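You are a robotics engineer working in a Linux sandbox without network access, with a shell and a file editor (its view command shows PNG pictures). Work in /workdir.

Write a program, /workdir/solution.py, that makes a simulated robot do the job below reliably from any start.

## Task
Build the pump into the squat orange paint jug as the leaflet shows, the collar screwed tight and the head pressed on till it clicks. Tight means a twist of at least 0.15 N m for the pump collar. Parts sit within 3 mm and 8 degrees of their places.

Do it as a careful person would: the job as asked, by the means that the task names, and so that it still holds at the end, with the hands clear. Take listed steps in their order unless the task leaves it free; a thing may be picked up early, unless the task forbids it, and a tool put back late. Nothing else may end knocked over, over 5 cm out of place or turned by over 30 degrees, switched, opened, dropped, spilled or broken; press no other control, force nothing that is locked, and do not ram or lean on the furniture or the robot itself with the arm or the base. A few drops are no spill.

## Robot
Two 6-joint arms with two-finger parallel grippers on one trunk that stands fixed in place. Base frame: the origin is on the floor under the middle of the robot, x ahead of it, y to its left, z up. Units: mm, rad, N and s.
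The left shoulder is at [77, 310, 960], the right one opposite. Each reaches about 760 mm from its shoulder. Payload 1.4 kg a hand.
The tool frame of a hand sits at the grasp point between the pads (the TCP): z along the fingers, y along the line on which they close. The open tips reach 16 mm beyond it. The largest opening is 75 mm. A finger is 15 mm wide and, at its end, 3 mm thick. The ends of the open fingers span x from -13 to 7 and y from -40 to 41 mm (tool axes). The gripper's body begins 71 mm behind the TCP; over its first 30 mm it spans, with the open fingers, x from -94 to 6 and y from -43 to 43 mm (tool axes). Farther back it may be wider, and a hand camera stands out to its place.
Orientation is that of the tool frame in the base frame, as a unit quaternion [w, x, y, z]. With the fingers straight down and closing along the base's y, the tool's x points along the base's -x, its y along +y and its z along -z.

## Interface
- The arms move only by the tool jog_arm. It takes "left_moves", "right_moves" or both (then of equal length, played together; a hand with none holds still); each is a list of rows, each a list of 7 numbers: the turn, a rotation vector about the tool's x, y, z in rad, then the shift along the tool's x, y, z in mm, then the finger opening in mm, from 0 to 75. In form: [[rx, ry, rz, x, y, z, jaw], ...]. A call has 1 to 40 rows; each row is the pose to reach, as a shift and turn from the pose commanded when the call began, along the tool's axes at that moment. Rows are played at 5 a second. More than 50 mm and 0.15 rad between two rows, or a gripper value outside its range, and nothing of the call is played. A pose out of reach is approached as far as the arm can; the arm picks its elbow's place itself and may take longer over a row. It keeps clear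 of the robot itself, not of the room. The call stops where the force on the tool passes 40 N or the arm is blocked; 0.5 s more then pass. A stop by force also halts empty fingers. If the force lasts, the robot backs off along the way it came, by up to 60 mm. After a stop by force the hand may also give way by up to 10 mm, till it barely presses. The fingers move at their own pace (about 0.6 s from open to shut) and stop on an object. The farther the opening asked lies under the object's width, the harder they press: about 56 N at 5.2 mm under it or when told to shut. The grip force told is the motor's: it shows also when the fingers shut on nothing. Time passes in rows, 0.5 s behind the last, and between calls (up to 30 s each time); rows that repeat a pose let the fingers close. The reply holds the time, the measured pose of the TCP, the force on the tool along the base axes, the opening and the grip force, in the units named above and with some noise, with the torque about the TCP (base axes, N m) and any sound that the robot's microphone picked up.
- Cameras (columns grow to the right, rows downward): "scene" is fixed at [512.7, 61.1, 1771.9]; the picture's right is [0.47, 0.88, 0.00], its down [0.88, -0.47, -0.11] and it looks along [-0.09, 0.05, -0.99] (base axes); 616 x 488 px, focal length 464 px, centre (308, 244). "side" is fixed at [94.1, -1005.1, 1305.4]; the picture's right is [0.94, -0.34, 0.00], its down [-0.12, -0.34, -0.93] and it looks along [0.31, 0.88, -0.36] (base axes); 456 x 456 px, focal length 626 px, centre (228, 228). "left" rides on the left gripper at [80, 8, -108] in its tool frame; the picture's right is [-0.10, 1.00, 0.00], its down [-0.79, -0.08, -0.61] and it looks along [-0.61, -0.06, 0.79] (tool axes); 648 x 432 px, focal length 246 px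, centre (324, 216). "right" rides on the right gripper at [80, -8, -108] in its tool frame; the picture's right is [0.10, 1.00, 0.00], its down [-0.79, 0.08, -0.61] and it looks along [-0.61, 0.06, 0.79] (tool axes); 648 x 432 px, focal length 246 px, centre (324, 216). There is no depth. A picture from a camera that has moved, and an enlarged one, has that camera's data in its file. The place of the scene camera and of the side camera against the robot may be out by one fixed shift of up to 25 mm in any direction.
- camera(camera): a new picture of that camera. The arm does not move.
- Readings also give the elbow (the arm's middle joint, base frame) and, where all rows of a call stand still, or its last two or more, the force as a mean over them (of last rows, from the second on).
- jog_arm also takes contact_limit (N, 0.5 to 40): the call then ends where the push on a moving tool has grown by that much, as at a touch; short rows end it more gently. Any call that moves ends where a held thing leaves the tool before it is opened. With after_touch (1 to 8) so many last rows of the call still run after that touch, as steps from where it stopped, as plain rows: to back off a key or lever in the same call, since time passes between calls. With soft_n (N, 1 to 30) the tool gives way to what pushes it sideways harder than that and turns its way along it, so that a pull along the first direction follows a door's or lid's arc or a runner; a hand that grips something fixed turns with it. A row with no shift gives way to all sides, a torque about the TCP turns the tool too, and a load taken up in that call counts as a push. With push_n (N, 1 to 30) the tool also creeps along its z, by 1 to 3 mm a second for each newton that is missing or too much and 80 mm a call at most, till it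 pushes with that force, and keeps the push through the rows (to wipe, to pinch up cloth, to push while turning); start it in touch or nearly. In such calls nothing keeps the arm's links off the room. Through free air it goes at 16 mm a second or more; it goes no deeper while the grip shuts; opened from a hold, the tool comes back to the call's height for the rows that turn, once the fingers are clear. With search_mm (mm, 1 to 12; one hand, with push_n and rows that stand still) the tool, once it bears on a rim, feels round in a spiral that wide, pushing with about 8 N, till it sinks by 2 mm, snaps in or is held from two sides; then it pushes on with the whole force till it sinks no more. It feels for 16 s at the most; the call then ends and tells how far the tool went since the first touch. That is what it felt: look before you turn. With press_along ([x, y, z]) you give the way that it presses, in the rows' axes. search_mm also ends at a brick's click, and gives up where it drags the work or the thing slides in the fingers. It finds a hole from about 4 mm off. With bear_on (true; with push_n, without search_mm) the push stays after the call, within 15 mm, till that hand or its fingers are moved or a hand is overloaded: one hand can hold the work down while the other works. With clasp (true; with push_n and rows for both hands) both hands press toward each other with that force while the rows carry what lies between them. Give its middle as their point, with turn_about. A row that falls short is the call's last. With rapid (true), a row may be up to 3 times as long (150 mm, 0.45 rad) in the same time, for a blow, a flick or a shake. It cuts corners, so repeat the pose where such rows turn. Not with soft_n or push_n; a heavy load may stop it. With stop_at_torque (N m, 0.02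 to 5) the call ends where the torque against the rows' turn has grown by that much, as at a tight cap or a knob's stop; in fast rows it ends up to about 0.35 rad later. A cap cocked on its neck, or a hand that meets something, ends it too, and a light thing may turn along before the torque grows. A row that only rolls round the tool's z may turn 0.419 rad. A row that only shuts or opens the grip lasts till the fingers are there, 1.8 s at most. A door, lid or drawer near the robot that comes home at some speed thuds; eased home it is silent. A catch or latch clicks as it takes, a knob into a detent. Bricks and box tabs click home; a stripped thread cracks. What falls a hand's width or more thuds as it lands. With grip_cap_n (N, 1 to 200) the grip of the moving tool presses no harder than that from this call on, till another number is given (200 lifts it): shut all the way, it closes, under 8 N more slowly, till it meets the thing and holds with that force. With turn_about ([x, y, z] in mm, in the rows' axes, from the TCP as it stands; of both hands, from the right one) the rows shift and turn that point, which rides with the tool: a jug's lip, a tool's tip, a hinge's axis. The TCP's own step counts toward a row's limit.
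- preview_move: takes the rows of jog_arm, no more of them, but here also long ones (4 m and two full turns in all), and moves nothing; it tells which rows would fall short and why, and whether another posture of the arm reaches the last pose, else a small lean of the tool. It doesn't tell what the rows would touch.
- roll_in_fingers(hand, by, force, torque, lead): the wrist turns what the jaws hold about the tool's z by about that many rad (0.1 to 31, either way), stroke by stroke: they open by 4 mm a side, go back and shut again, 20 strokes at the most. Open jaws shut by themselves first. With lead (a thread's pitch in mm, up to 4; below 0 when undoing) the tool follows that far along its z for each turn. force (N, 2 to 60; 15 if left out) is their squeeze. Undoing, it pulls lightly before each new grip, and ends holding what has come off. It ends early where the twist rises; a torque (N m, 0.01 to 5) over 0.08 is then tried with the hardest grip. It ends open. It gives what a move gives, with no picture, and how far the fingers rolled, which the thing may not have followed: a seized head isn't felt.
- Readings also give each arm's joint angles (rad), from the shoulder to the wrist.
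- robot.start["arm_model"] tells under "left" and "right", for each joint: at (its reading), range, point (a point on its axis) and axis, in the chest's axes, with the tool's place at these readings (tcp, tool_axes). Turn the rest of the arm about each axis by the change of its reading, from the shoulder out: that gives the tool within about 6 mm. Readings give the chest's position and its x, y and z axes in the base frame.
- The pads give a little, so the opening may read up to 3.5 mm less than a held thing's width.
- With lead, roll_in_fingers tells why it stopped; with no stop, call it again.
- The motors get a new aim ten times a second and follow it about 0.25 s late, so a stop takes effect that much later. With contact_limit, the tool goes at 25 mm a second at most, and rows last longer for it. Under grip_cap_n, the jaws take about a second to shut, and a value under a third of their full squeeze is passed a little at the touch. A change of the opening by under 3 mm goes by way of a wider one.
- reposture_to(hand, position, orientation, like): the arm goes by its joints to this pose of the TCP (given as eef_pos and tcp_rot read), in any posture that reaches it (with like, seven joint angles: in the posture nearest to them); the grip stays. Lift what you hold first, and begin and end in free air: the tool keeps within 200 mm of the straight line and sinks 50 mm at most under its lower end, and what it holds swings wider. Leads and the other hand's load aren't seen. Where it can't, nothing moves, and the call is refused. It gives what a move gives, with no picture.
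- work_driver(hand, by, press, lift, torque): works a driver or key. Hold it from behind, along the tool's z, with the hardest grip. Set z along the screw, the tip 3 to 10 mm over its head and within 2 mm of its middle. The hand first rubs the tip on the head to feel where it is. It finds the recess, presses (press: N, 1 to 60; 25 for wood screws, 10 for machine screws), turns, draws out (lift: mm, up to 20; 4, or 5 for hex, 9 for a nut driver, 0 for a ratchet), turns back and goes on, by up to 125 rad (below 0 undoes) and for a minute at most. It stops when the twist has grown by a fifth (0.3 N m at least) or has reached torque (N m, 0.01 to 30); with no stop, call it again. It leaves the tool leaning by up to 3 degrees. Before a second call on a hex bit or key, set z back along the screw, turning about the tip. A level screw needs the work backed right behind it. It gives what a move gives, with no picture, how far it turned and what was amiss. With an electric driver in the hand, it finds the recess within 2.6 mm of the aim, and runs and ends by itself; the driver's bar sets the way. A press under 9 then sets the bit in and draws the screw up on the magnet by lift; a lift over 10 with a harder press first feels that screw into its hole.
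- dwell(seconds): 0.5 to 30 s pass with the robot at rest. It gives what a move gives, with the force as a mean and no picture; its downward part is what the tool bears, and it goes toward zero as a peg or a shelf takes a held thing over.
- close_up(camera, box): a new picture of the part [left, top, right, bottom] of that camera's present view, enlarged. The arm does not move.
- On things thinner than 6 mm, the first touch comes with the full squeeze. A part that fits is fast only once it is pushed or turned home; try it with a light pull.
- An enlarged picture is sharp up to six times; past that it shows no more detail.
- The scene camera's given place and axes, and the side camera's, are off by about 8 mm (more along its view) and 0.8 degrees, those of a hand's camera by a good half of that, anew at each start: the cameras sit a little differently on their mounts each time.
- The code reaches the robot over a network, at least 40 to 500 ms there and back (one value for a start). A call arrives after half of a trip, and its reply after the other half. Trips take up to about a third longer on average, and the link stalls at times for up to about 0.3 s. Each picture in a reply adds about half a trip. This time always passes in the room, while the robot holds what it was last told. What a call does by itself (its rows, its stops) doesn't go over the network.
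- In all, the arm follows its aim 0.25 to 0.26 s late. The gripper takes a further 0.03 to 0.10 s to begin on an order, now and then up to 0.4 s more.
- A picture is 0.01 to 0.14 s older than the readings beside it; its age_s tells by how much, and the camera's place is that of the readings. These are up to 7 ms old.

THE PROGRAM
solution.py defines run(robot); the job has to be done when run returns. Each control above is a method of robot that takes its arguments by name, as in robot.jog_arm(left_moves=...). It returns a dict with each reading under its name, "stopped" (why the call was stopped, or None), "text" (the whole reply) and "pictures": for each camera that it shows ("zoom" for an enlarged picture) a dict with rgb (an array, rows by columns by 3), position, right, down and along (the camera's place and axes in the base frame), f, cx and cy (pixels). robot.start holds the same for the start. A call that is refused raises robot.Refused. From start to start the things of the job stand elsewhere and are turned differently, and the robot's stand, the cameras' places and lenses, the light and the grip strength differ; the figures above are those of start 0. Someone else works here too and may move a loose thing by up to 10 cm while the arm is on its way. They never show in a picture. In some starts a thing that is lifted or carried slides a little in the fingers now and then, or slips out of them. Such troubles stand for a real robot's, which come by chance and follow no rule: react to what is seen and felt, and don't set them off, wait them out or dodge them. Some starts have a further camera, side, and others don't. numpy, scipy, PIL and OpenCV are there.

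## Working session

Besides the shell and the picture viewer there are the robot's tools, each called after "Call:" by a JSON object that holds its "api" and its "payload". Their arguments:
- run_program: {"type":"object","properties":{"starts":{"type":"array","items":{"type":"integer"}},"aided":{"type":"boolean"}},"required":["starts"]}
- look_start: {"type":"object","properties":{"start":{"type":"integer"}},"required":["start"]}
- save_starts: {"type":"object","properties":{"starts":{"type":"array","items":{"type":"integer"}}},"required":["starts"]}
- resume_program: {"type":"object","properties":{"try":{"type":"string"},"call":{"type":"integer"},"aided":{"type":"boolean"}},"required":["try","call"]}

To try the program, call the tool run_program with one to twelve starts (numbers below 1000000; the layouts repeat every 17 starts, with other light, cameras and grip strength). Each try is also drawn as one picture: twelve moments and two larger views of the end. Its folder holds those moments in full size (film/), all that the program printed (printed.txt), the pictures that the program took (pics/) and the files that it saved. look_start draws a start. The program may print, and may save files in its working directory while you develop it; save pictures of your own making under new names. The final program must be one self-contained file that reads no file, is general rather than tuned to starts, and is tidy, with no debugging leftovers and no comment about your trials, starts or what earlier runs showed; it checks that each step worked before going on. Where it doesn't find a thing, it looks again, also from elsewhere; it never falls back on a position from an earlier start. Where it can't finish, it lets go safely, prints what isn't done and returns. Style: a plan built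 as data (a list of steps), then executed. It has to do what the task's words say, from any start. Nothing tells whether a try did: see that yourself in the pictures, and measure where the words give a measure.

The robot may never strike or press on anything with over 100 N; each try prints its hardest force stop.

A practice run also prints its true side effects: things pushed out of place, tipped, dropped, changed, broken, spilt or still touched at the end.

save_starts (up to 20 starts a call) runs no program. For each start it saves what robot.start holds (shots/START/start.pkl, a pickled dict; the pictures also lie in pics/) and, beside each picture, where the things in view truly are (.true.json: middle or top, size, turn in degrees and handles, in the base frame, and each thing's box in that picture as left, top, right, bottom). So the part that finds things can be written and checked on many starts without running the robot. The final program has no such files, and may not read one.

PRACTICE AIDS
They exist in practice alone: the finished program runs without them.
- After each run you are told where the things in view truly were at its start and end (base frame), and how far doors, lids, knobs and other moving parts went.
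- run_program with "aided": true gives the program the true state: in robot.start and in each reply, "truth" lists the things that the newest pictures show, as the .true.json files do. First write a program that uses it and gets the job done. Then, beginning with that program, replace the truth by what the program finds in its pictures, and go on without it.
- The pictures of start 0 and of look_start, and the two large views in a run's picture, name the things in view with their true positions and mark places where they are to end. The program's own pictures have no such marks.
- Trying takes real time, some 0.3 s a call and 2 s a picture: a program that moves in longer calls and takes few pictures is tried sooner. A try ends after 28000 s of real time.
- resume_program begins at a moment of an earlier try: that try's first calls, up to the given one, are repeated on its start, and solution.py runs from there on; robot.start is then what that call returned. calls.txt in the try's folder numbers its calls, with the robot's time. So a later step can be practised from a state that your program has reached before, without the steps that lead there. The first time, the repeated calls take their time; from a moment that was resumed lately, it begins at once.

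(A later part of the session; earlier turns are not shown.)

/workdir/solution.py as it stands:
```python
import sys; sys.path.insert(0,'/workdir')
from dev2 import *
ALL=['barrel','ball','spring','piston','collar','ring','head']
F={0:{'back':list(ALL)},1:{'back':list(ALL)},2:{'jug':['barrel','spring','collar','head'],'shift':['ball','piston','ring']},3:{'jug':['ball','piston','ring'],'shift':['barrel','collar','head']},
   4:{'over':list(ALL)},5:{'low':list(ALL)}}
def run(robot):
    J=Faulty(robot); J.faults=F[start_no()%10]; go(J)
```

```bash
cd /workdir && cat src/g_job.py
```

```text
# ---------------------------------------------------------------- the job

@dataclass
class Gate:
    """A narrow place on a part's way in (mm)."""

    name: str           # the thing that the part meets,
    mouth: float        # at this height of that thing
    own: float          # and this height of its own
    within: float       # how well it has to be centred


@dataclass
class Part:
    """How a part is handled (mm, N). Heights are those above its own foot, or of its foot in the jug."""

    name: str
    width: float        # across the grip
    height: float
    grip: float         # height of the pads
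    squeeze: float
    gates: tuple
    release: float      # height in the jug at which it is let go
    seat: float         # height at which it rests,
    slack: float        # give or take; None where it is out of sight


BARREL = Part("barrel", 26.4, 137.2, 136, 30,
              (Gate("jug", NECK_TOP, 0, 3), Gate("jug", NECK_TOP, 52, 4), Gate("jug", NECK_TOP, 63, 1)), 14, 12.1, 1.5)
BALL = Part("ball", 14, 14, 12.5, 15, (Gate("barrel", 137.2, 0, 1.5),), 149, 74, None)
SPRING = Part("spring", 18.6, 33.2, 32, 15, (Gate("barrel", 137.2, 0, 1),), 130.5, 91, None)
PISTON = Part("piston", 11.8, 70.2, 62, 25, (Gate("barrel", 137.2, 0, 0.9),), 126.5, 125.2, 2.5)
COLLAR = Part("collar", 48.2, 32.1, 12.5, 40,
              (Gate("piston", 70.2, 0, 3), Gate("piston", 70.2, 27, 1), Gate("jug", NECK_TOP, 0, 0.8)), 126.5, 128, 7)
RING = Part("ring", 22.7, 13, 10.5, 20, (Gate("piston", 70.2, 0, 0.9),), 156, 153.6, 2)
HEAD = Part("head", 32.6, 27.9, 23, 200, (Gate("piston", 70.2, 0, 0.8),), 183.3, 183.8, 2.5)
PARTS = {part.name: part for part in (BARREL, BALL, SPRING, PISTON, COLLAR, RING, HEAD)}

HOVER = 4.0
COLLAR_HOME, COLLAR_PITCH, TIGHT = 121.9, 4.0, 0.15
TRIES = 5
SPINS = np.radians(np.arange(0, 360, 10))
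LEANS = np.radians(np.arange(20, 86, 5))


def grip_pose(part, spin, lean):
    """The tool's pose in the part's frame."""
    return pose(UP * part.grip, leaning(spin, lean)) @ pose(-PAD)


def spout_in_the_way(part, spins):
    return (np.abs(wrap(spins - np.pi / 2)) > np.radians(46)) & (part is HEAD)


def turned(T, centre, angle):
    """A pose turned about the upright through a point."""
    return upright(*centre, angle) @ pose(-centre) @ T


class Handler(Finder):
    """Taking parts up, carrying them to the jug and turning them there."""

    # ------------------------------------------------------------ choosing

    def rate(self, arm, tool_sets, opening, ignore):
        """A cost for each set of poses that the tool has to take: low for easy reach and much room."""
        tool_sets = np.asarray(tool_sets)
        postures, margins = arm.solve(tool_sets)
        postures, margins = postures.reshape(len(tool_sets), -1, 6), margins.reshape(len(tool_sets), -1).min(1)
        bend = np.abs(postures[..., 4] - np.pi / 2).max(1)
        stretch = np.maximum(1.1 - postures[..., 2].min(1), 0)
        cost = np.where(margins > 0.07, 15 * np.maximum(0.2 - margins, 0) + 0.5 * bend + 12 * stretch ** 2, np.inf)
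        fine = np.isfinite(cost)
        if fine.any():
            gaps = self.room(arm, postures[fine], opening, ignore).reshape(fine.sum(), -1).min(1)
            cost[fine] += np.where(gaps > 0.5, 2 * np.maximum(1 - gaps / 12, 0), np.inf)
        return cost

    def column(self, part, grip):
        """The tool's highest and lowest pose over the jug."""
        top = self.hover(part.gates[0]) + 18
        return [pose(self.jug.point(z)) @ grip for z in (top, part.release)]

    def rate_putting(self, part, arm, grips):
        return self.rate(arm, [self.column(part, grip) for grip in grips], part.width + 8,
                         [self.things[part.name]] + self.family(self.jug))

    def lift_of(self, part):
        """How far a part has to rise to be clear of what it stands in."""
        thing = self.things[part.name]
        if self.jug in thing.chain():
            return self.column(part, np.eye(4))[0][2, 3] - thing.point()[2]
        return 100.0 if part is BARREL else 40.0

    def choose_grip(self, part):
        """The arm and the tool's pose on the part that suit both ends of the move, even if the part tips in the fingers."""
        thing, lift = self.things[part.name], self.lift_of(part)
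        best = (np.inf,)
        for arm in self.arms:
            grip_sets = [np.array([grip_pose(part, spin, lean) for spin in SPINS]) for lean in LEANS]
            putting = np.array([self.rate_putting(part, arm, grips).min() for grips in grip_sets])
            for k in np.flatnonzero(np.isfinite(putting)):
                taking = self.rate(arm, [[raised(thing.world() @ grip, z) for z in (0, lift)] for grip in grip_sets[k]],
                                   part.width + 14, self.family(self.jug if self.jug in thing.chain() else thing))
                taking[spout_in_the_way(part, SPINS)] = np.inf
                tipped = np.pad(putting, 3, constant_values=np.inf)[k:k + 7].clip(0, 7).mean()
                across = max(-arm.sign * thing.point()[1], 0)
                cost = taking.min() + (putting[k] + tipped) / 2 + 2 * abs(LEANS[k] - 0.75) + across / 200
                if cost < best[0]:
                    best = (cost, arm, grip_sets[k][taking.argmin()])
        if not np.isfinite(best[0]):
            raise Trouble("no hand can take the %s to the jug" % part.name)
        return best[1:]

    def choose_spin(self, part, arm):
        """The turn with which the held part is best put in, or None if it cannot be held upright over the jug."""
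        spins = SPINS + yaw_of(self.label.world()) * (part is HEAD)
        costs = self.rate_putting(part, arm, [upright(0, 0, 0, spin) @ inv(arm.held.T) for spin in spins])
        costs += 0.7 * np.abs(wrap(SPINS)) * (part is HEAD)
        return spins[costs.argmin()] if np.isfinite(costs.min()) else None

    def choose_stroke(self, part, angle):
        """The arm and grip that can turn a part on the jug by the most of an angle, and how far that is."""
        thing, step = self.things[part.name], np.radians(5)
        spins = np.arange(72) * step * np.sign(angle)
        steps = min(int(abs(angle) / step) + 1, 36)
        best = (np.inf,)
        for arm in self.arms:
            for lean in np.radians(np.arange(35, 70, 5)):
                grips = np.array([grip_pose(part, spin, lean) for spin in spins])
                costs = self.rate(arm, [[thing.world() @ grip] for grip in grips], 75, self.family(self.jug))
                worst = np.maximum.accumulate([np.roll(costs, -k) for k in range(steps + 1)])
                worst[worst > 1.7] = np.inf
                worst[:, spout_in_the_way(part, spins)] = np.inf
                worst += 3 * step * (steps - np.arange(steps + 1))[:, None] + abs(lean - 0.8)
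                length, first = np.unravel_index(worst.argmin(), worst.shape)
                if length and worst[length, first] < best[0]:
                    best = (worst[length, first], arm, grips[first], np.clip(angle, -length * step, length * step))
        if not np.isfinite(best[0]):
            raise Trouble("no hand can turn the %s" % part.name)
        return best[1:]

    # ------------------------------------------------------------ the idle hand

    def watch(self, arm, focus, keep_off):
        """Puts the idle hand's camera where it sees the focus from across the working hand's line of sight."""
        sight = focus - (keep_off[0] @ self.other(arm).camera.T)[:3, 3]
        options = []
        for bearing in arm.bearing(focus) + np.radians(np.arange(-70, 71, 10)):
            for distance in (220, 260, 300, 350):
                for lean in np.radians((35, 45)):
                    axes = leaning(bearing, lean)
                    eye = focus - distance * rot(UP * bearing) @ [np.cos(0.35), 0, -np.sin(0.35)]
                    across = abs(np.sin(bearing - np.arctan2(sight[1], sight[0])))
                    options.append((pose(eye - axes @ arm.camera.T[:3, 3], axes), distance / 150 - 4 * across))
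        tools = np.array([T for T, _ in options])
        costs = self.rate(arm, tools[:, None], 75, ()) + [cost for _, cost in options]
        arm.jaw, fine = 75.0, np.flatnonzero(np.isfinite(costs))
        if len(fine):
            gaps = self.apart(arm, arm.solve(tools[fine])[0], self.other(arm).solve(keep_off)[0])
            costs[fine[gaps < 10]] = np.inf
        if np.isfinite(costs.min()):
            self.travel(arm, tools[costs.argmin()])
        else:
            self.park(arm)

    def make_way(self, arm, keep_off):
        """Parks the idle hand if it is near the poses that the working hand is to take."""
        postures = arm.solve(keep_off)[0]
        if self.apart(arm, np.r_[postures, np.linspace(arm.posture(), postures[0], 6)[1:]]).min() < 20:
            self.park(self.other(arm))

    # ------------------------------------------------------------ taking hold

    def reach_for(self, part, arm, grip):
        """Brings the open fingers round a part, looking at it on the way down."""
        thing = self.things[part.name]
        clear = part.height - part.grip + 14.5
        arm.jaw = min(75.0, part.width + 30)
        self.make_way(arm, [raised(thing.world() @ grip, z) for z in (50, 0, self.lift_of(part))])
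        before = thing.point()
        self.travel(arm, raised(thing.world() @ grip, clear + 30))
        self.look_round(arm, thing)
        if np.linalg.norm(thing.point() - before) > 15:
            raise Trouble("the %s has been moved" % part.name)
        arm.jaw = min(75.0, part.width + 14)
        for height, within, radius in ((clear, 2, 45), (5, 1.5, 35)):
            self.settle(arm, raised(thing.world() @ grip, height), within, 2.5)
            self.look(arm, thing.point(part.grip), max(radius, part.width), thing)
        self.settle(arm, thing.world() @ grip, 1.0, 1.0)

    def grasp(self, part, arm):
        self.jaws(arm, 0, grip_cap_n=part.squeeze)
        if abs(arm.width - part.width + 1) > 3:
            raise Trouble("the fingers closed to %.1f mm on the %s" % (arm.width, part.name))

    def pick(self, part):
        """Returns the arm that holds the part."""
        thing = self.things[part.name]
        for arm in self.arms:
            if arm.held is thing:
                return arm
        arm, grip = self.choose_grip(part)
        lift = self.lift_of(part)
        self.reach_for(part, arm, grip)
        self.grasp(part, arm)
        self.homes.setdefault(thing, (thing.parent, thing.T))
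        T = inv(arm.tool.world()) @ thing.world()
        T[:3, :3] = swing(T[:3, 2], unit(T[:3, 2] * [1, 0, 1])) @ T[:3, :3]
        T[:3, 3] += apply(inv(arm.tool.world()), thing.point(part.grip)) * [1, 0, 1] - apply(T, UP * part.grip)
        self.belief.place(thing, arm.tool, T, [1.2, 0.3, 1.2, 0.5, 1.5, 0.5], inv(T) @ pose(PAD))
        arm.held, arm.hold_width = thing, arm.width
        self.slide(arm, raised(arm.tool.world(), lift))
        self.look(arm, thing.point(part.grip - min(part.height / 3, 20)), 40, thing)
        return arm

    # ------------------------------------------------------------ putting in

    def height_in_jug(self, thing):
        return thing.point()[2] - self.jug.point()[2]

    def mouth(self, gate):
        return self.things[gate.name].point(gate.mouth)

    def hover(self, gate):
        """The height in the jug at which a part is centred for a gate."""
        return (self.mouth(gate) - self.jug.point())[2] - gate.own + HOVER

    def over(self, arm, gate, height, spin):
        """The tool's pose that holds its part upright over a gate, with its foot at a height in the jug."""
        return upright(*self.mouth(gate)[:2], self.jug.point(height)[2], spin) @ inv(arm.held.T)

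    def line_up(self, part, arm, gate, spin):
        """Puts the held part where a dip will take it into the middle of a gate, looking from two sides after each move."""
        met, held = self.things[gate.name], arm.held
        for _ in range(8):
            tip = apply(held.T, UP * gate.own)
            way = arm.point_rates(arm.q, tip)[:3, 1]
            slant = way / way[2] - UP
            goal = pose(slant * (HOVER + 1)) @ self.over(arm, gate, self.hover(gate), spin)
            self.settle(arm, goal, 0.7 * gate.within, 2.0, tip)
            for viewer in (self.other(arm), arm):
                self.look(viewer, self.mouth(gate) + UP * (3 - gate.own / 3 * (part is COLLAR)), 32, held, met)
            off = held.point(gate.own) - self.mouth(gate)
            if np.linalg.norm((off - slant * (off[2] + 1))[:2]) < gate.within:
                return
        raise Trouble("the %s could not be centred" % part.name)

    def offer(self, part):
        """Takes a part to the jug, with the other hand watching. Returns the arm and the part's turn."""
        arm = self.pick(part)
        watcher, spin = self.other(arm), self.choose_spin(part, arm)
        if spin is None:
            self.put_back(arm)
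            raise Trouble("the %s has tipped in the fingers" % part.name)
        column = self.column(part, upright(0, 0, 0, spin) @ inv(arm.held.T))
        met, mouth = self.things[part.gates[0].name], self.mouth(part.gates[0])
        self.make_way(arm, column)
        self.travel(arm, column[0])
        self.look(arm, None, None, arm.held, self.jug)
        self.watch(watcher, mouth, column)
        self.look_round(watcher, self.jug)
        if np.linalg.norm(self.mouth(part.gates[0]) - mouth) > 15:
            raise Trouble("the jug has been moved")
        self.look(watcher, mouth + UP * min(part.height / 2 + 10, 55), max(part.height / 2 + 10, 50), arm.held, met)
        return arm, spin

    def lift_off(self, arm, gate, height):
        """Takes a part off an edge on which it has caught, and allows for what the touch has shifted."""
        self.dip(arm, -height)
        self.unsettle(arm.held, 1.2)
        self.unsettle(self.things[gate.name], 1.5)

    def enter(self, part, arm, gate, spin):
        """Dips the held part into a gate with no push. Where it catches, it is lifted and centred anew."""
        for catches in range(5):
            self.line_up(part, arm, gate, spin)
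            level = self.hover(gate) - HOVER
            for _ in range(2):
                self.dip(arm, self.height_in_jug(arm.held) - max(level - 7, part.release))
                if self.height_in_jug(arm.held) < max(level - 2.5, part.release + 3.5):
                    return
            if catches and self.height_in_jug(arm.held) < part.seat + (part.slack or 0):
                return
            self.lift_off(arm, gate, HOVER + 3)
        raise Trouble("the %s keeps catching on the %s" % (part.name, gate.name))

    def lower(self, part, arm, spin):
        """Lowers the held part from its last gate to where it is let go, in short steps and with no push."""
        gate, held, catches = part.gates[-1], arm.held, 0
        while (height := self.height_in_jug(held)) > part.release + 3.5:
            depth = min(height - part.release, 14)
            self.bear(arm, between(arm.tool.world(), self.over(arm, gate, height - depth, spin), 5), 0)
            if self.height_in_jug(held) > height - 0.45 * depth:
                if depth < 9:
                    return
                catches += 1
                if catches > 3:
                    raise Trouble("the %s sticks on its way down" % part.name)
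                self.lift_off(arm, gate, 6)
                top, mouth = held.point(part.height), self.mouth(gate)
                self.look(self.other(arm), (top + mouth) / 2, abs(top[2] - mouth[2]) / 2 + 25, held, self.things[gate.name])

    def put_back(self, arm):
        """Sets what a hand holds down where it was taken from."""
        thing, watcher = arm.held, self.other(arm)
        if thing is None:
            return
        part, (parent, T) = PARTS[thing.name], self.homes[thing]
        lift = self.lift_of(part)

        def over_home(height):
            return raised(parent.world() @ T @ inv(thing.T), height)

        column = [over_home(lift), over_home(0)]
        self.make_way(arm, column)
        self.travel(arm, column[0])
        self.look(arm, None, None, thing)
        self.watch(watcher, thing.point(), column)
        self.look(watcher, None, None, thing)
        for _ in range(3):
            for viewer in (watcher, arm):
                self.look(viewer, thing.point(), 50, thing)
            self.settle(arm, over_home(lift - 22), 0.7, 2.0, thing.T[:3, 3])
        self.dip(arm, 12)
        self.bear(arm, between(arm.tool.world(), over_home(0), 5), 0)
        self.let_go(part, arm, parent)

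    def let_go(self, part, arm, parent):
        """Opens the fingers, takes the hand up and away, and allows for what the touch has shifted."""
        thing = self.things[part.name]
        arm.held = None
        self.belief.place(thing, parent, inv(parent.world()) @ thing.world(), [1, 1, 2, 1, 1, 3 * (part is HEAD)])
        self.jaws(arm, part.width + 14)
        self.slide(arm, raised(arm.tool.world(), part.height - part.grip + 30))
        for member in self.family(self.base_of(thing)):
            self.unsettle(member, 0.5 if member.parent is self.table else 1.5)

    def suppose(self, part, height, doubt):
        """Takes a part to be in the jug at a height, give or take a doubt in mm."""
        thing, neck = self.things[part.name], pose(UP * (NECK_TOP - height))
        T = upright(0, 0, height, yaw_of(inv(self.jug.world()) @ thing.world()))
        self.belief.place(thing, self.jug, T, [0.6, 0.6, 0.2, 0.5, 0.5, 3 * (part is HEAD)], neck)
        self.belief.loosen(thing, doubt * np.array([0, 0, 1, 0.4, 0.4, 0]), neck)

    def seat(self, part):
        """Checks that a part which was let go has come to rest in its place."""
        thing = self.things[part.name]
        focus = thing.point(part.grip)
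        viewers = sorted(self.arms, key=lambda arm: -np.linalg.norm(arm.tool.point() - focus))
        if part.slack is None:
            before = self.belief.copy()
            if thing.shown and self.confirm(thing, viewers[0].camera, focus, 40) and self.height_in_jug(thing) > part.release - 6:
                raise Trouble("the %s is stuck in the barrel's mouth" % part.name)
            self.belief.restore(before)
            self.suppose(part, part.seat, 0)
            thing.shown = False
            return
        self.suppose(part, part.seat, 1 + part.slack / 2)
        for viewer in viewers:
            self.look(viewer, thing.point(part.height - 15), 48, thing)
        if abs(self.height_in_jug(thing) - part.seat) > part.slack:
            raise Trouble("the %s rests %.1f mm off its seat" % (part.name, self.height_in_jug(thing) - part.seat))

    def turn(self, arm, thing, angle, push):
        """Turns the gripped thing about its upright while pushing it down."""
        hold = arm.tool.world()
        angles = np.r_[0, 0, angle * eased(abs(angle) / 0.06)]
        pushes = np.minimum(np.arange(1, len(angles) + 1) / 2, 1) * push
        stop = self.bear(arm, [turned(hold, thing.point(), a) for a in angles], pushes)
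        if stop:
            raise Trouble("the hand was stopped while turning the %s: %s" % (thing.name, stop))

    def ease(self, arm, opening):
        """Takes the push off a hand and opens it."""
        self.bear(arm, [arm.tool.world()] * 3, [3, 1.5, 0])
        self.jaws(arm, opening)

    def back_off(self, arm):
        """Takes a hand, with what it holds, straight up out of the work."""
        if not arm.held and arm.jaw == 0:
            self.jaws(arm, arm.width + 14)
        tools = [raised(arm.tool.world(), z) for z in range(0, 170, 10)]
        postures, margins = arm.solve(tools, arm.q)
        free = (self.room(arm, postures) > 15) | (np.roll(margins, -1) < 0) | (np.arange(len(tools)) == len(tools) - 1)
        if free.argmax():
            self.bear(arm, between(tools[0], tools[free.argmax()], 6), 0)


class Job(Handler):
    """The steps of the plan. Each may be begun again after trouble."""

    def survey(self):
        for arm in self.arms:
            self.park(arm)
        names = ("jug", "board", "collar", "ring", "block")
        self.find([self.things[name] for name in names])
        for arm in self.arms:
            self.look(arm, np.mean([self.things[name].point(40) for name in names], 0), 200, self.jug)

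    def insert(self, part):
        if self.things[part.name].parent is self.jug:
            with suppress(Trouble):
                return self.seat(part)
        arm, spin = self.offer(part)
        for gate in part.gates:
            self.enter(part, arm, gate, spin)
        self.lower(part, arm, spin)
        self.let_go(part, arm, self.jug)
        self.seat(part)

    def screw(self, part):
        """Turns the collar stroke by stroke till it is all but home."""
        collar = self.things[part.name]
        arm, grip, sweep = self.choose_stroke(part, -2.0)
        self.park(self.other(arm))
        self.reach_for(part, arm, grip)
        for _ in range(16):
            above = self.height_in_jug(collar) - COLLAR_HOME
            angle = np.clip(0.3 - above * 2 * np.pi / COLLAR_PITCH, sweep, -0.2)
            self.grasp(part, arm)
            self.turn(arm, collar, angle, 6)
            self.ease(arm, 75)
            self.suppose(part, COLLAR_HOME + above, 1.5 + 2 * (above > 6))
            self.unsettle(self.jug, 1)
            self.look(arm, collar.point(15), 45, collar)
            if self.height_in_jug(collar) < COLLAR_HOME + 0.5:
                return self.slide(arm, raised(arm.tool.world(), 45))
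            start = collar.world() @ grip
            self.drive(arm, self.postures(arm, [turned(start, collar.point(), a) for a in angle * (1 - eased(-angle / 0.08))]))
            self.look(arm, collar.point(15), 45, collar)
            self.settle(arm, collar.world() @ grip, 1.2, 2)
        raise Trouble("the collar does not run home")

    def tighten(self, part):
        """Twists the collar in short pulls while pressing the jug on the table, till the jug has to turn with it.

        A bare jug gives way at about 0.1 N m; each newton of push adds 0.014 N m to that.
        """
        collar = self.things[part.name]
        arm, grip, sweep = self.choose_stroke(part, -1.0)
        watcher = self.other(arm)
        self.park(watcher)
        yaw = self.find_label(watcher)
        self.reach_for(part, arm, grip)
        self.grasp(part, arm)
        hold, dragged = arm.tool.world(), 0.0
        shares = np.r_[np.zeros(5), np.linspace(0, 1, 8), np.ones(6)]
        pushes = np.r_[np.linspace(6, 18, 5), np.full(10, 18), np.linspace(15, 7, 4)]
        for pull in range(max(round(-sweep / 0.2), 2)):
            self.bear(arm, [turned(hold, collar.point(), -0.2 * (pull + share)) for share in shares], pushes)
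            twist, before, yaw = arm.torque[2], yaw, self.find_label(watcher)
            slip = np.degrees(wrap(before - yaw))
            dragged += slip * (slip > 5)
            self.note(twist, slip)
            if dragged and (twist > TIGHT or dragged > 14):
                break
        self.ease(arm, 75)
        self.suppose(part, COLLAR_HOME, 1)
        self.unsettle(self.jug, 1.5)
        self.look(arm, collar.point(15), 45, collar)
        self.slide(arm, raised(arm.tool.world(), 45))
        if not dragged or self.height_in_jug(collar) > COLLAR_HOME + 1:
            raise Trouble("the collar is not tight")

    def note(self, *a):
        pass

    def press(self, part):
        """Pushes the head on with a little more force each time till it clicks. The push eases within the same call."""
        head = self.things[part.name]
        if not self.clicked:
            arm, spin = self.offer(part)
            self.line_up(part, arm, part.gates[0], spin)
            self.dip(arm, self.height_in_jug(head) - self.hover(part.gates[0]) + HOVER + 4)
            self.heard = ""
            for push in (9, 14, 19, 24):
                start, depth = arm.tool.world(), self.height_in_jug(head) - part.release
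                tools = [raised(start, -depth * share) for share in np.linspace(0, 2, 21).clip(0, 1)]
                self.bear(arm, tools, push * (1 - np.abs(np.linspace(-1, 1, 21))))
                self.clicked = "snap" in self.heard or "click" in self.heard
                if self.clicked:
                    break
                self.unsettle(head, 1)
                self.unsettle(self.things["piston"], 1.5)
                self.look(self.other(arm), head.point(5), 45, head)
                if self.height_in_jug(head) > part.release + 9:
                    raise Trouble("the head has not found the stem")
            else:
                raise Trouble("the head has not clicked")
            self.let_go(part, arm, self.jug)
        self.seat(part)

    def aim(self, part):
        """Turns the head till its spout is over the middle of the label."""
        head = self.things[part.name]
        for within in np.radians((2, 2, 2.5, 3, 3.5, 4)):
            angle = wrap(self.find_label(self.arms[0]) - yaw_of(head.world()))
            if abs(angle) < within:
                return
            arm, grip, angle = self.choose_stroke(part, angle + np.sign(angle) * 0.025)
            self.make_way(arm, [turned(head.world() @ grip, head.point(), a) for a in (0, angle)])
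            self.reach_for(part, arm, grip)
            self.grasp(part, arm)
            hold = arm.tool.world()
            self.turn(arm, head, angle, 1)
            head.T = head.T @ upright(0, 0, 0, wrap(yaw_of(arm.tool.world()) - yaw_of(hold)))
            self.let_go(part, arm, self.jug)
            self.seat(part)
        raise Trouble("the spout does not stay over the label")

    def withdraw(self):
        for arm in self.arms:
            self.back_off(arm)
            self.park(arm)

    def retrieve(self, part):
        """Looks for a part in the jug, on its holder and on the table."""
        thing = self.things[part.name]
        over_jug = np.hypot(*(thing.point() - self.jug.point())[:2]) < 8
        if over_jug and part.slack is None:
            return self.suppose(part, part.seat, 0)
        for arm in self.arms:
            self.park(arm)
        before = self.belief.copy()
        for arm in self.arms:
            for in_jug in (True, False):
                if in_jug and over_jug:
                    self.suppose(part, part.seat + 6 * (part is HEAD), 5)
                elif not in_jug and part.name in HOLDERS:
                    self.shelve(part.name)
                    self.unsettle(thing, 4)
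                else:
                    continue
                if self.confirm(thing, arm.camera, thing.point(part.grip - 10), 50):
                    return
                self.belief.restore(before)
        self.find([thing])

    def recover(self, trouble):
        """Frees the hands and finds what has gone astray."""
        self.missing += [thing for thing in getattr(trouble, "things", ()) if thing not in self.missing]
        for arm in self.arms:
            self.back_off(arm)
        for thing in list(self.missing):
            base = self.base_of(thing)
            if not thing.shown and thing.name in PARTS:
                self.retrieve(PARTS[thing.name])
            elif base.parent is self.table:
                self.find([base])
            self.missing.remove(thing)

    def attempt(self, step, *arguments):
        """Carries out a step, beginning it anew after trouble. Returns the last trouble if it cannot be done."""
        trouble = None
        for _ in range(TRIES):
            try:
                if trouble:
                    self.recover(trouble)
                step(self, *arguments)
                return None
            except (Trouble, self.robot.Refused) as error:
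                trouble = error
                self.troubled(error)
        return trouble

    def troubled(self, error):
        pass


PLAN = [
    ("find the things", Job.survey),
    ("put the barrel into the jug", Job.insert, BARREL),
    ("put the ball into the barrel", Job.insert, BALL),
    ("put the spring on the ball", Job.insert, SPRING),
    ("put the piston on the spring", Job.insert, PISTON),
    ("set the collar on the jug's neck", Job.insert, COLLAR),
    ("screw the collar down", Job.screw, COLLAR),
    ("tighten the collar", Job.tighten, COLLAR),
    ("put the dose ring on the stem", Job.insert, RING),
    ("press the head on till it clicks", Job.press, HEAD),
    ("turn the spout over the label", Job.aim, HEAD),
    ("take the hands clear", Job.withdraw),
]


def run(robot):
    job = Job(robot)
    for index, (_, step, *arguments) in enumerate(PLAN):
        trouble = job.attempt(step, *arguments)
        if trouble:
            for arm in job.arms:
                job.attempt(Job.put_back, arm)
            job.attempt(Job.withdraw)
            print("Stopped because %s. Not done: %s." % (trouble, "; ".join(title for title, *_ in PLAN[index:])))
            return
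    print("The pump is built into the jug.")
```

```bash
cd /workdir && cp pump_034.py solution.py && cat src/e_shop.py src/f_find.py
```

```text
# ---------------------------------------------------------------- the robot at its table

class Trouble(Exception):
    """A step did not go as planned."""


class Lost(Trouble):
    """Things are not where they were believed to be."""

    def __init__(self, things):
        super().__init__("it has lost the " + " and the ".join(thing.name for thing in things))
        self.things = things


def raised(T, height):
    return pose(UP * height) @ T


def eased(length):
    """Shares of a way that is so many strides long, in steps that grow at its start and shrink toward its end."""
    count = int(length + 3.5)
    k = np.arange(count)
    steps = np.minimum(np.minimum((k + 1) / 2, 0.7 ** (4 - count + k).clip(0)), 1)
    return np.cumsum(steps) / steps.sum()


def between(A, B, stride):
    """Poses on the straight way from A to B, without A."""
    shift, spin = B[:3, 3] - A[:3, 3], rotvec(inv(A) @ B)
    shares = eased(max(np.linalg.norm(shift) / stride, np.linalg.norm(spin) / 0.07))
    return np.array([pose(A[:3, 3] + shift * s, A[:3, :3] @ rot(spin * s)) for s in shares])


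def misfits(report, things, least=0.62, samples=14):
    return [thing for thing in things if report[thing][0] >= samples and report[thing][1] < least]


def merit(report, subjects):
    counts, shares = np.transpose(list(report.values()))
    weights = np.sqrt(counts) * [1 + (frame in subjects) for frame in report] + 1e-9
    return weights @ shares / weights.sum()


class Workshop:
    """Moving and looking, with the belief kept up to date."""

    def __init__(self, robot):
        self.robot = robot
        self.belief = Belief()
        self.arms = [Arm(robot, side, self.belief) for side in ("left", "right")]
        self.table = self.belief.add("table", None, pose(UP * TABLE), sigma=[0, 0, 2, 0, 0, 0])
        self.things = {name: self.belief.add(name, self.table, np.eye(4), solids, [0] * 6)
                       for name, solids in SHAPES.items()}
        for thing in self.things.values():
            thing.shown = False
        for name in HOLDERS:
            self.shelve(name)
        self.jug, self.label = self.things["jug"], self.things["label"]
        seen = robot.start["pictures"]["scene"]
        axes = squared(np.transpose([seen["right"], seen["down"], seen["along"]]))
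        self.scene = self.belief.add("scene", None, pose(seen["position"], axes), sigma=[14, 14, 16, 0.7, 0.7, 0.7])
        self.heard = ""
        self.homes = {}
        self.missing = []
        self.clicked = False
        for arm in self.arms:
            view = View(arm.camera, robot.start["pictures"][arm.side])
            self.belief.refine(view, arm.fingers, self.belief.seek(view, arm.fingers))

    def shelve(self, name):
        holder, T, play = HOLDERS[name]
        self.belief.place(self.things[name], self.things[holder], T, play)

    def other(self, arm):
        return self.arms[arm is self.arms[0]]

    def present(self):
        return [thing for thing in self.things.values() if thing.present()]

    def standing(self):
        return [thing for thing in self.present() if thing.parent is self.table]

    def family(self, thing):
        """The thing and all that it carries."""
        return [other for other in self.present() if thing in other.chain()]

    def base_of(self, thing):
        """The lowest thing of a stack."""
        return thing if thing.parent not in self.things.values() else self.base_of(thing.parent)

    # ------------------------------------------------------------ room

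    def room(self, arm, postures, opening=None, ignore=()):
        """For each posture, the least gap between the arm and the things on the table, up to 40 mm."""
        centres, radii = arm.spheres(postures, opening)
        gaps = np.minimum(centres[..., 2] - self.table.point()[2], radii + 40)
        for thing in self.present():
            if thing in ignore or thing is arm.held:
                continue
            local = apply(inv(thing.world()), centres)
            for solid in thing.solids:
                near = np.linalg.norm(local - solid.centre, axis=-1) < solid.reach + gaps
                if near.any():
                    gaps[near] = np.minimum(gaps[near], solid.gap(local[near]))
        return (gaps - radii).min(1)

    def apart(self, arm, postures, other_postures=None):
        """For each posture, the gap to the other arm beyond the 25 mm that the arms keep between them."""
        other = self.other(arm)
        centres, radii = arm.spheres(postures)
        others, other_radii = other.spheres(other.posture() if other_postures is None else other_postures)
        reach = radii[:, None] + np.tile(other_radii, len(others))
        return np.array([(cdist(c, others.reshape(-1, 3)) - reach).min() for c in centres]) - 25

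    # ------------------------------------------------------------ moving

    def play(self, arm, aims, **options):
        """Commands the joint aims in turn. Returns why the arm stopped early, or None."""
        aims = arm.paced(aims)
        for first in range(0, len(aims), 40):
            before, part = arm.q, aims[first:first + 40]
            reply = self.robot.jog_arm(**{arm.side + "_moves": arm.rows(part)}, **options)
            for each in self.arms:
                each.take(reply)
            self.heard += "".join(line for line in reply["text"].splitlines() if line.startswith("heard"))
            travel = np.abs(arm.q - before).max()
            arm.aim = part[-1]
            arm.friction.drift(travel)
            stop = reply["stopped"] or ("out of reach" if "out of reach" in reply["text"] else None)
            if stop:
                arm.aim = arm.q
                arm.friction.restart(arm.read.point(), *((1, 0.003) if reply["stopped"] else (15, 0.04)))
            if arm.held:
                self.unsettle(arm.held, min(0.3 + 3 * travel, 2))
            for each in self.arms:
                self.check_hold(each)
            if stop:
                return stop
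        return None

    def check_hold(self, arm):
        thing = arm.held
        if thing and arm.width < 0.5 * arm.hold_width:
            arm.held = None
            self.belief.place(thing, self.table, inv(self.table.world()) @ thing.world(), [0] * 6)
            thing.shown = False
            raise Lost([thing])

    def bear(self, arm, tools, pushes, twist=0.0, **options):
        """Moves in touch with the work, pushing down (N) and twisting (N m) at the pads. Returns as play does."""
        postures = self.postures(arm, tools) - arm.offsets()
        aims, _ = arm.aims_along(postures)
        pushes = np.broadcast_to(pushes, len(postures))
        aims += [arm.strain(q, PAD, push, twist) for q, push in zip([arm.q, *postures], [pushes[0], *pushes])]
        return self.play(arm, np.r_[aims, aims[-1:]], **options)

    def drive(self, arm, postures, **options):
        """Moves through free air along true postures."""
        aims, way = arm.aims_along(postures - arm.offsets())
        stop = self.play(arm, np.r_[aims, aims[-1:]], **options)
        if stop:
            raise Trouble("the %s arm was stopped: %s" % (arm.side, stop))
        arm.learn(way)

    def postures(self, arm, tools):
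        postures, margins = arm.solve(tools, arm.q)
        if margins.min() < -0.1:
            raise Trouble("the way is out of the %s arm's reach" % arm.side)
        return postures

    def slide(self, arm, goal, stride=6):
        """A straight move."""
        self.drive(arm, self.postures(arm, between(arm.tool.world(), goal, stride)))

    def settle(self, arm, goal, level=1.0, height=2.0, point=PAD, tries=8):
        """Brings a point of the hand to its place in the goal, within tolerances in mm. Returns whether it did."""
        tolerances = np.array([level, level, height, 0.02, 0.02, 0.03])
        far = 0
        for turn in range(tries + 1):
            now = arm.tool.world()
            miss = np.r_[apply(goal, point) - apply(now, point), rotvec(goal @ inv(now))]
            size = np.abs(miss / tolerances)
            there = max(np.hypot(*size[:2]), size[2], size[3:].max() / 1.5) < 1 + 0.1 * max(turn - 3, 0)
            if there or turn == tries:
                return there
            if np.linalg.norm(miss[:3]) > 10 or np.linalg.norm(miss[3:]) > 0.06:
                far += 1
                if far > 2:
                    raise Trouble("the %s hand does not get to its place" % arm.side)
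                self.slide(arm, goal)
            else:
                self.slip(arm, arm.best_slip(miss, point, tolerances))

    def slip(self, arm, step):
        friction, before, way = arm.friction, arm.q + arm.angles, np.sign(step)
        ready = arm.led(arm.q, way)
        aim = ready + step + way * friction.stuck * 0.4 * Friction.JUMP
        stop = self.play(arm, arm.limited([ready, (ready + aim) / 2, aim, aim]))
        if stop:
            raise Trouble("the %s arm was stopped: %s" % (arm.side, stop))
        gone = (arm.q + arm.angles - before) / 2
        slid = np.sign(gone) * (np.abs(gone) > 0.4 * Friction.JUMP + 0.0005)
        friction.stuck = np.where((slid == way) | (way == 0), 0, friction.stuck + 1)
        arm.learn(slid)

    def dip(self, arm, depth):
        """Moves the hand down or up by the shoulder alone, so that no other joint jerks it aside."""
        step = -np.eye(6)[1] * depth / arm.point_rates(arm.q, PAD)[2, 1]
        shares = np.r_[0, eased(abs(depth) / 4), 1]
        self.play(arm, arm.limited(arm.led(arm.q, np.sign(step)) + shares[:, None] * step))

    def route(self, arm, goal):
        """A clear way to the goal as true postures: straight, or else by one or two places of more room."""
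        start = arm.posture()
        (end,), (margin,) = arm.solve(goal)
        if margin < 0:
            raise Trouble("a place is out of the %s arm's reach" % arm.side)
        room = min(20.0, self.room(arm, [start, end]).min() - 1)
        apart = min(10.0, self.apart(arm, [start, end]).min() - 1)

        def leg(a, b):
            length, turn = np.sum(strides(arm.forward(np.linspace(a, b, 9))), axis=1)
            postures = a + (b - a) * eased(max(length / 20, turn / 0.07, np.abs(b - a).max() / 0.09))[:, None]
            clear = self.room(arm, postures).min() >= room and self.apart(arm, postures).min() >= apart
            return postures if clear else None

        def havens(q):
            T = arm.forward(q)
            inward = -rot(UP * arm.bearing(T[:3, 3]))[:, 0]
            shifts = [UP * up + inward * back for up, back in
                      ((0, 0), (50, 0), (60, 50), (120, 30), (0, 80), (130, 110), (200, 60), (60, 170), (220, 160))]
            postures, margins = arm.solve([pose(shift) @ T for shift in shifts], q)
            return [q] + list(postures[1:][margins[1:] > 0.03])

        outs = [(q, leg(start, q) if k else np.zeros((0, 6))) for k, q in enumerate(havens(start))]
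        ins = [(q, leg(q, end) if k else np.zeros((0, 6))) for k, q in enumerate(havens(end))]
        pairs = [(a, b) for a in outs for b in ins if a[1] is not None and b[1] is not None]
        for (a, first), (b, last) in sorted(pairs, key=lambda pair: len(pair[0][1]) + len(pair[1][1])):
            middle = leg(a, b)
            if middle is not None:
                return np.concatenate([first, middle, last])
        raise Trouble("no clear way for the %s arm" % arm.side)

    def travel(self, arm, goal):
        self.drive(arm, self.route(arm, goal))

    def jaws(self, arm, opening, **options):
        arm.jaw = float(np.clip(opening, 0, 75))
        self.play(arm, [arm.aim] * 2, **options)

    # ------------------------------------------------------------ looking

    def picture(self, camera, focus=None, radius=None):
        """A view through a camera, enlarged so that a ball round the focus fills it."""
        if focus is not None:
            whole = self.robot.start["pictures"][camera.name]
            size = np.array(whole["rgb"].shape[1::-1])
            local = apply(inv(camera.world()), focus)
            depth = max(local[2], 30)
            half = size / 2 * np.clip(2 * radius * whole["f"] / depth / size.min(), 1 / 6, 1)
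            middle = np.clip(whole["f"] * local[:2] / depth + [whole["cx"], whole["cy"]], half, size - half)
            if half[0] < 0.45 * size[0]:
                window = [int(round(x)) for x in np.r_[middle - half, middle + half]]
                return View(camera, self.robot.close_up(camera=camera.name, box=window)["pictures"]["zoom"])
        return View(camera, self.robot.camera(camera=camera.name)["pictures"][camera.name])

    def unsettle(self, thing, size):
        """Allows for a thing having shifted by about size mm, in the ways that it is free to."""
        base = self.base_of(thing)
        if base.parent is not self.table:
            self.belief.loosen(base, size * np.array([1, 0.1, 1, 0.4, 2, 0.4]), inv(base.T) @ pose(PAD))
            return
        self.belief.loosen(base, size * np.array([1, 1, 0, 0, 0, base.name in ("board", "block")]))
        if thing is not base:
            self.belief.jostle(thing, min(size / 2, 1))
            self.belief.loosen(thing, max(size - 2, 0) * np.array([0.2, 0.2, 0.5, 0.5, 0.5, thing.name == "head"]), thing.rest[2])

    def take_in(self, view):
        """Returns for each thing how many samples of its outline were in sight and the share that met an edge."""
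        for arm in self.arms:
            self.belief.loosen(arm.tool, [0.2, 0.2, 0.2, 0.06, 0.06, 0.06])
        frames = self.present()
        frames += [frame for arm in self.arms if arm.held or arm.camera is view.camera for frame in arm.fingers]
        guess = self.belief.seek(view, frames)
        if np.abs(guess.reshape(-1, 6)[:, 3:]).max() > 0.12:
            self.belief.shift(guess)
            guess = self.belief.seek(view, frames)
        report = self.belief.refine(view, frames, guess)
        for thing in self.standing():
            self.unsettle(thing, 1.0 if view.camera is self.scene else 0.1)
        return report

    def fit(self, view, subjects, shifts=(0, 3, 10)):
        """Takes in a view, allowing for ever greater shifts of the hands and the things till they fit it well."""
        before, best, doubtful = self.belief.copy(), None, subjects
        for size in shifts:
            self.belief.restore(before)
            for arm in self.arms:
                arm.doubt(np.full(6, 0.001 * size))
            for thing in doubtful:
                self.unsettle(thing, size)
            report = self.take_in(view)
            if best is None or merit(report, subjects) > merit(best, subjects) + 0.03:
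                best, after = report, self.belief.copy()
            if merit(best, subjects) > 0.85 and not misfits(best, subjects, 0.78):
                break
            doubtful = dict.fromkeys([*subjects, *misfits(best, self.present(), 0.78)])
        astray = misfits(best, subjects, samples=30)
        self.belief.restore(before if astray else after)
        if astray:
            raise Lost(astray)
        return best

    def look(self, arm, focus, radius, *subjects):
        return self.fit(self.picture(arm.camera, focus, radius), subjects)
# ---------------------------------------------------------------- finding things by their colours

# Log brightness, red less green and green less blue, all against the table's colour; then how far each may stray.
TONES = {
    "table": ((-0.05, 0, 0), (0.35, 0.03, 0.03)),
    "orange": ((0, 0.23, 0.24), (0.6, 0.08, 0.08)),
    "wood": ((0, 0.085, 0.105), (0.45, 0.035, 0.04)),
    "red": ((-0.45, 0.32, -0.01), (0.6, 0.14, 0.05)),
    "blue": ((-0.2, -0.11, -0.16), (0.6, 0.07, 0.08)),
    "white": ((0.55, 0, -0.01), (0.28, 0.03, 0.035)),
    "black": ((-1.2, 0.02, 0.02), (0.55, 0.09, 0.09)),
}


def circle(radius, z, count=8):
    a = np.arange(count) * 2 * np.pi / count
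    return np.c_[radius * np.cos(a), radius * np.sin(a), 0 * a + z]


def frame_of(half_x, half_y, z):
    corners = np.array([(1, 1, 1), (-1, 1, 1), (-1, -1, 1), (1, -1, 1)]) * (half_x, half_y, z)
    return np.concatenate([np.linspace(corners[k - 1], corners[k], 4, endpoint=False) for k in range(4)])


# Points on and round each thing, and the tone that they show.
MARKS = {
    "jug": [("orange", np.r_[circle(44, 90, 12), circle(28, 110)]), ("table", circle(72, 30, 12))],
    "collar": [("white", circle(12.5, 32)), ("black", circle(1.5, 31, 3)), ("table", circle(34, 8))],
    "ring": [("red", circle(9, 12)), ("table", circle(19, 4))],
    "board": [("wood", frame_of(67, 52, 12)), ("table", frame_of(86, 71, 0)),
              ("table", np.linspace((-35, 25, 15), (-35, 25, 60), 4))],
    "block": [("wood", frame_of(38, 28, 12)), ("table", frame_of(55, 45, 0))],
    "piston": [("blue", np.linspace((0, 0, 25), (0, 0, 65), 4))],
    "head": [("black", np.r_[circle(8, 27, 5), np.linspace((0, -22, 20), (0, -55, 20), 5)])],
}

CELL = 3.0
PLAN_GRID = np.stack(np.meshgrid(np.arange(150, 850, CELL), np.arange(-560, 480, CELL), indexing="ij"), -1)


class Tones:
    """How well each place over the table shows each tone in a view."""

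    def __init__(self, view, level):
        self.view, self.level, self.plans = view, level, {}
        colours = self.sample(view.smooth, 0)[90:160, 90:250].reshape(-1, 3)
        colours = colours[(np.ptp(colours, axis=1) < 0.3 * colours.max(1)) & (colours.max(1) > 45)]
        relative = (view.smooth + 2) / (np.median(colours, axis=0) if len(colours) > 50 else np.full(3, 110))
        total = relative.sum(2, keepdims=True)
        self.features = np.concatenate([np.log(total / 3), -np.diff(relative, axis=2) / total], 2)
        self.maps = {}

    def map(self, tone):
        if tone not in self.maps:
            usual, spread = TONES[tone]
            self.maps[tone] = np.exp(-0.5 * (((self.features - usual) / spread) ** 2).sum(2)).astype(np.float32)
        return self.maps[tone]

    def sample(self, image, z):
        pixels, depth = self.view.project(np.dstack([PLAN_GRID, np.full(PLAN_GRID.shape[:2], self.level + z)]))
        pixels = np.where(depth[..., None] > 30, pixels, -9).astype(np.float32)
        return cv2.remap(image, pixels[..., 0], pixels[..., 1], cv2.INTER_LINEAR)

    def at(self, tone, point):
        """The tone at a point that is given against a place on the table, for every such place."""
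        key = (tone, 4 * round(point[2] / 4))
        if key not in self.plans:
            self.plans[key] = np.pad(self.sample(self.map(tone), key[1]), 60)
        i, j = np.rint(point[:2] / CELL).astype(int) + 60
        return self.plans[key][i:i + PLAN_GRID.shape[0], j:j + PLAN_GRID.shape[1]]

    def places(self, marks, yaws):
        """The few best poses on the table for the marks, with their scores."""
        best = np.zeros(PLAN_GRID.shape[:2], np.float32)
        best_yaw = np.zeros_like(best)
        for yaw in yaws:
            score = 1.0
            for tone, points in marks:
                score = score * (0.03 + sum(self.at(tone, p) for p in points @ rot(UP * yaw).T) / len(points))
            best_yaw[score > best] = yaw
            best = np.maximum(best, score)
        found = []
        for _ in range(3):
            cell = np.unravel_index(best.argmax(), best.shape)
            found.append((best[cell] ** (1 / len(marks)), upright(*PLAN_GRID[cell], 0, best_yaw[cell])))
            best[np.linalg.norm(PLAN_GRID - PLAN_GRID[cell], axis=2) < 30] = 0
        return found

    def label_votes(self, belief, jug, yaws):
        """For each turn of the jug, how well its label would explain which of its wall is not orange."""
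        out = circle(1, 0, 180)
        points = (jug.point() + 52.8 * out + np.array([17, 24, 32, 48, 56, 63])[:, None, None] * UP).reshape(-1, 3)
        weights = (unit(self.view.camera.point() - points) * np.tile(out, (6, 1))).sum(1) - 0.15
        weights = (weights.clip(0) * belief.in_sight(self.view, points)).reshape(6, -1)
        weights = np.minimum(weights, np.minimum(np.roll(weights, 1, 1), np.roll(weights, -1, 1)))
        pixels = self.view.project(points)[0].astype(np.float32).reshape(6, -1, 2)
        orange, pale = (cv2.remap(image, pixels[..., 0], pixels[..., 1], cv2.INTER_LINEAR)
                        for image in (self.map("orange"), self.map("white") + self.map("table")))
        bearings = np.arctan2(out[:, 1], out[:, 0])
        covered = np.abs(wrap(bearings - yaws[:, None] + np.pi / 2)) < LABEL_HALF
        return covered @ ((pale.clip(0, 1) - orange) * weights).sum(0)


class Finder(Workshop):
    """Finding things anywhere on the table."""

    # Places for a hand with a view of the table: x, y outward, z and the turn toward the middle.
    LOOKOUTS = ((300, 400, 980, 0.6), (330, 150, 1010, 0.2), (200, 520, 1020, 0.7))

    def park(self, arm, lookout=0):
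        x, y, z, yaw = self.LOOKOUTS[lookout]
        goal = pose((x, y * arm.sign, z), leaning(-yaw * arm.sign, 0.65))
        if np.linalg.norm(arm.tool.point() - goal[:3, 3]) > 30:
            self.travel(arm, goal)

    def viewpoints(self, cameras):
        """The cameras where they are, and then again with the hands at each of their lookouts."""
        yield from cameras
        for lookout in range(len(self.LOOKOUTS)):
            for arm in self.arms:
                if arm.held or arm.jaw > 0:
                    self.park(arm, lookout)
            yield from cameras

    def find(self, things):
        for camera in self.viewpoints([self.scene] + [arm.camera for arm in self.arms]):
            view = self.picture(camera)
            self.take_in(view)
            tones = Tones(view, self.table.point()[2])
            things = [thing for thing in things if not self.spot(thing, tones)]
            if not things:
                return
        raise Lost(things)

    def spot(self, thing, tones):
        """Looks more closely at the places whose colours suit the thing, till its outline fits one."""
        marks = list(MARKS.get(thing.name, ()))
        for child in self.things.values():
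            if child.parent is thing and child.shown and child.name in MARKS:
                marks.append((MARKS[child.name][0][0], apply(child.T, MARKS[child.name][0][1])))
        turns = thing.name in ("board", "block", "head")
        size = max(np.linalg.norm(solid.centre) + solid.reach for solid in thing.solids)
        camera, before = tones.view.camera, self.belief.copy()
        for score, T in tones.places(marks, np.radians(np.arange(0, 360, 6)) if turns else [0]) if marks else ():
            if score < 0.42:
                break
            self.belief.place(thing, self.table, T, [80, 80, 0, 0, 0, 5 * turns])
            self.belief.tie(thing, camera, 5)
            if self.confirm(thing, camera, thing.point(20), 0.8 * size + 20):
                return True
            self.belief.restore(before)
        return False

    def confirm(self, thing, camera, focus, radius):
        """Whether a close look finds a thing, with all that it carries, about where it is believed to be."""
        report = self.take_in(self.picture(camera, focus, radius))
        counts, shares = np.transpose([report[member] for member in self.family(thing)])
        return counts.sum() > 20 and counts @ shares > 0.76 * counts.sum()

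    def look_round(self, arm, subject):
        """A wide look, which also follows up the other things if they have been moved."""
        view = self.picture(arm.camera)
        standing = self.standing()
        for thing in standing:
            self.unsettle(thing, 0.7)
        report = self.fit(view, list({subject, self.base_of(subject)}))
        for thing in misfits(report, standing):
            level = self.table.point()[2]
            self.spot(thing, Tones(view, level)) or self.spot(thing, Tones(self.picture(self.scene), level))

    def find_label(self, arm):
        """The turn of the jug, from an end of its label on which the colours and the edges agree."""
        yaws = np.radians(np.arange(0.5, 360))
        for camera in self.viewpoints([arm.camera, self.other(arm).camera, self.scene]):
            view = self.picture(camera, self.jug.point(55), 80)
            try:
                self.fit(view, [self.jug], (1, 4, 12))
            except Lost:
                continue
            votes = Tones(view, self.table.point()[2]).label_votes(self.belief, self.jug, yaws)
            yaw = yaws[votes.argmax()]
            if votes[np.abs(wrap(yaws - yaw)) > np.radians(8)].max() > votes.max() - 1.5:
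                continue
            before = self.belief.copy()
            self.belief.place(self.label, self.jug, upright(0, 0, 0, yaw - yaw_of(self.jug.world())), [0, 0, 0, 0, 0, 2])
            count, share = self.belief.refine(view, [self.label], self.belief.seek(view, [self.label]))[self.label]
            self.label.shown = False
            found, doubt = yaw_of(self.label.world()), np.sqrt(self.belief.cover[self.label.slot, self.label.slot][5, 5])
            if count > 25 and share > 0.6 and doubt < 0.015 and abs(wrap(found - yaw)) < np.radians(4):
                return found
            self.belief.restore(before)
        raise Lost([self.jug])
```

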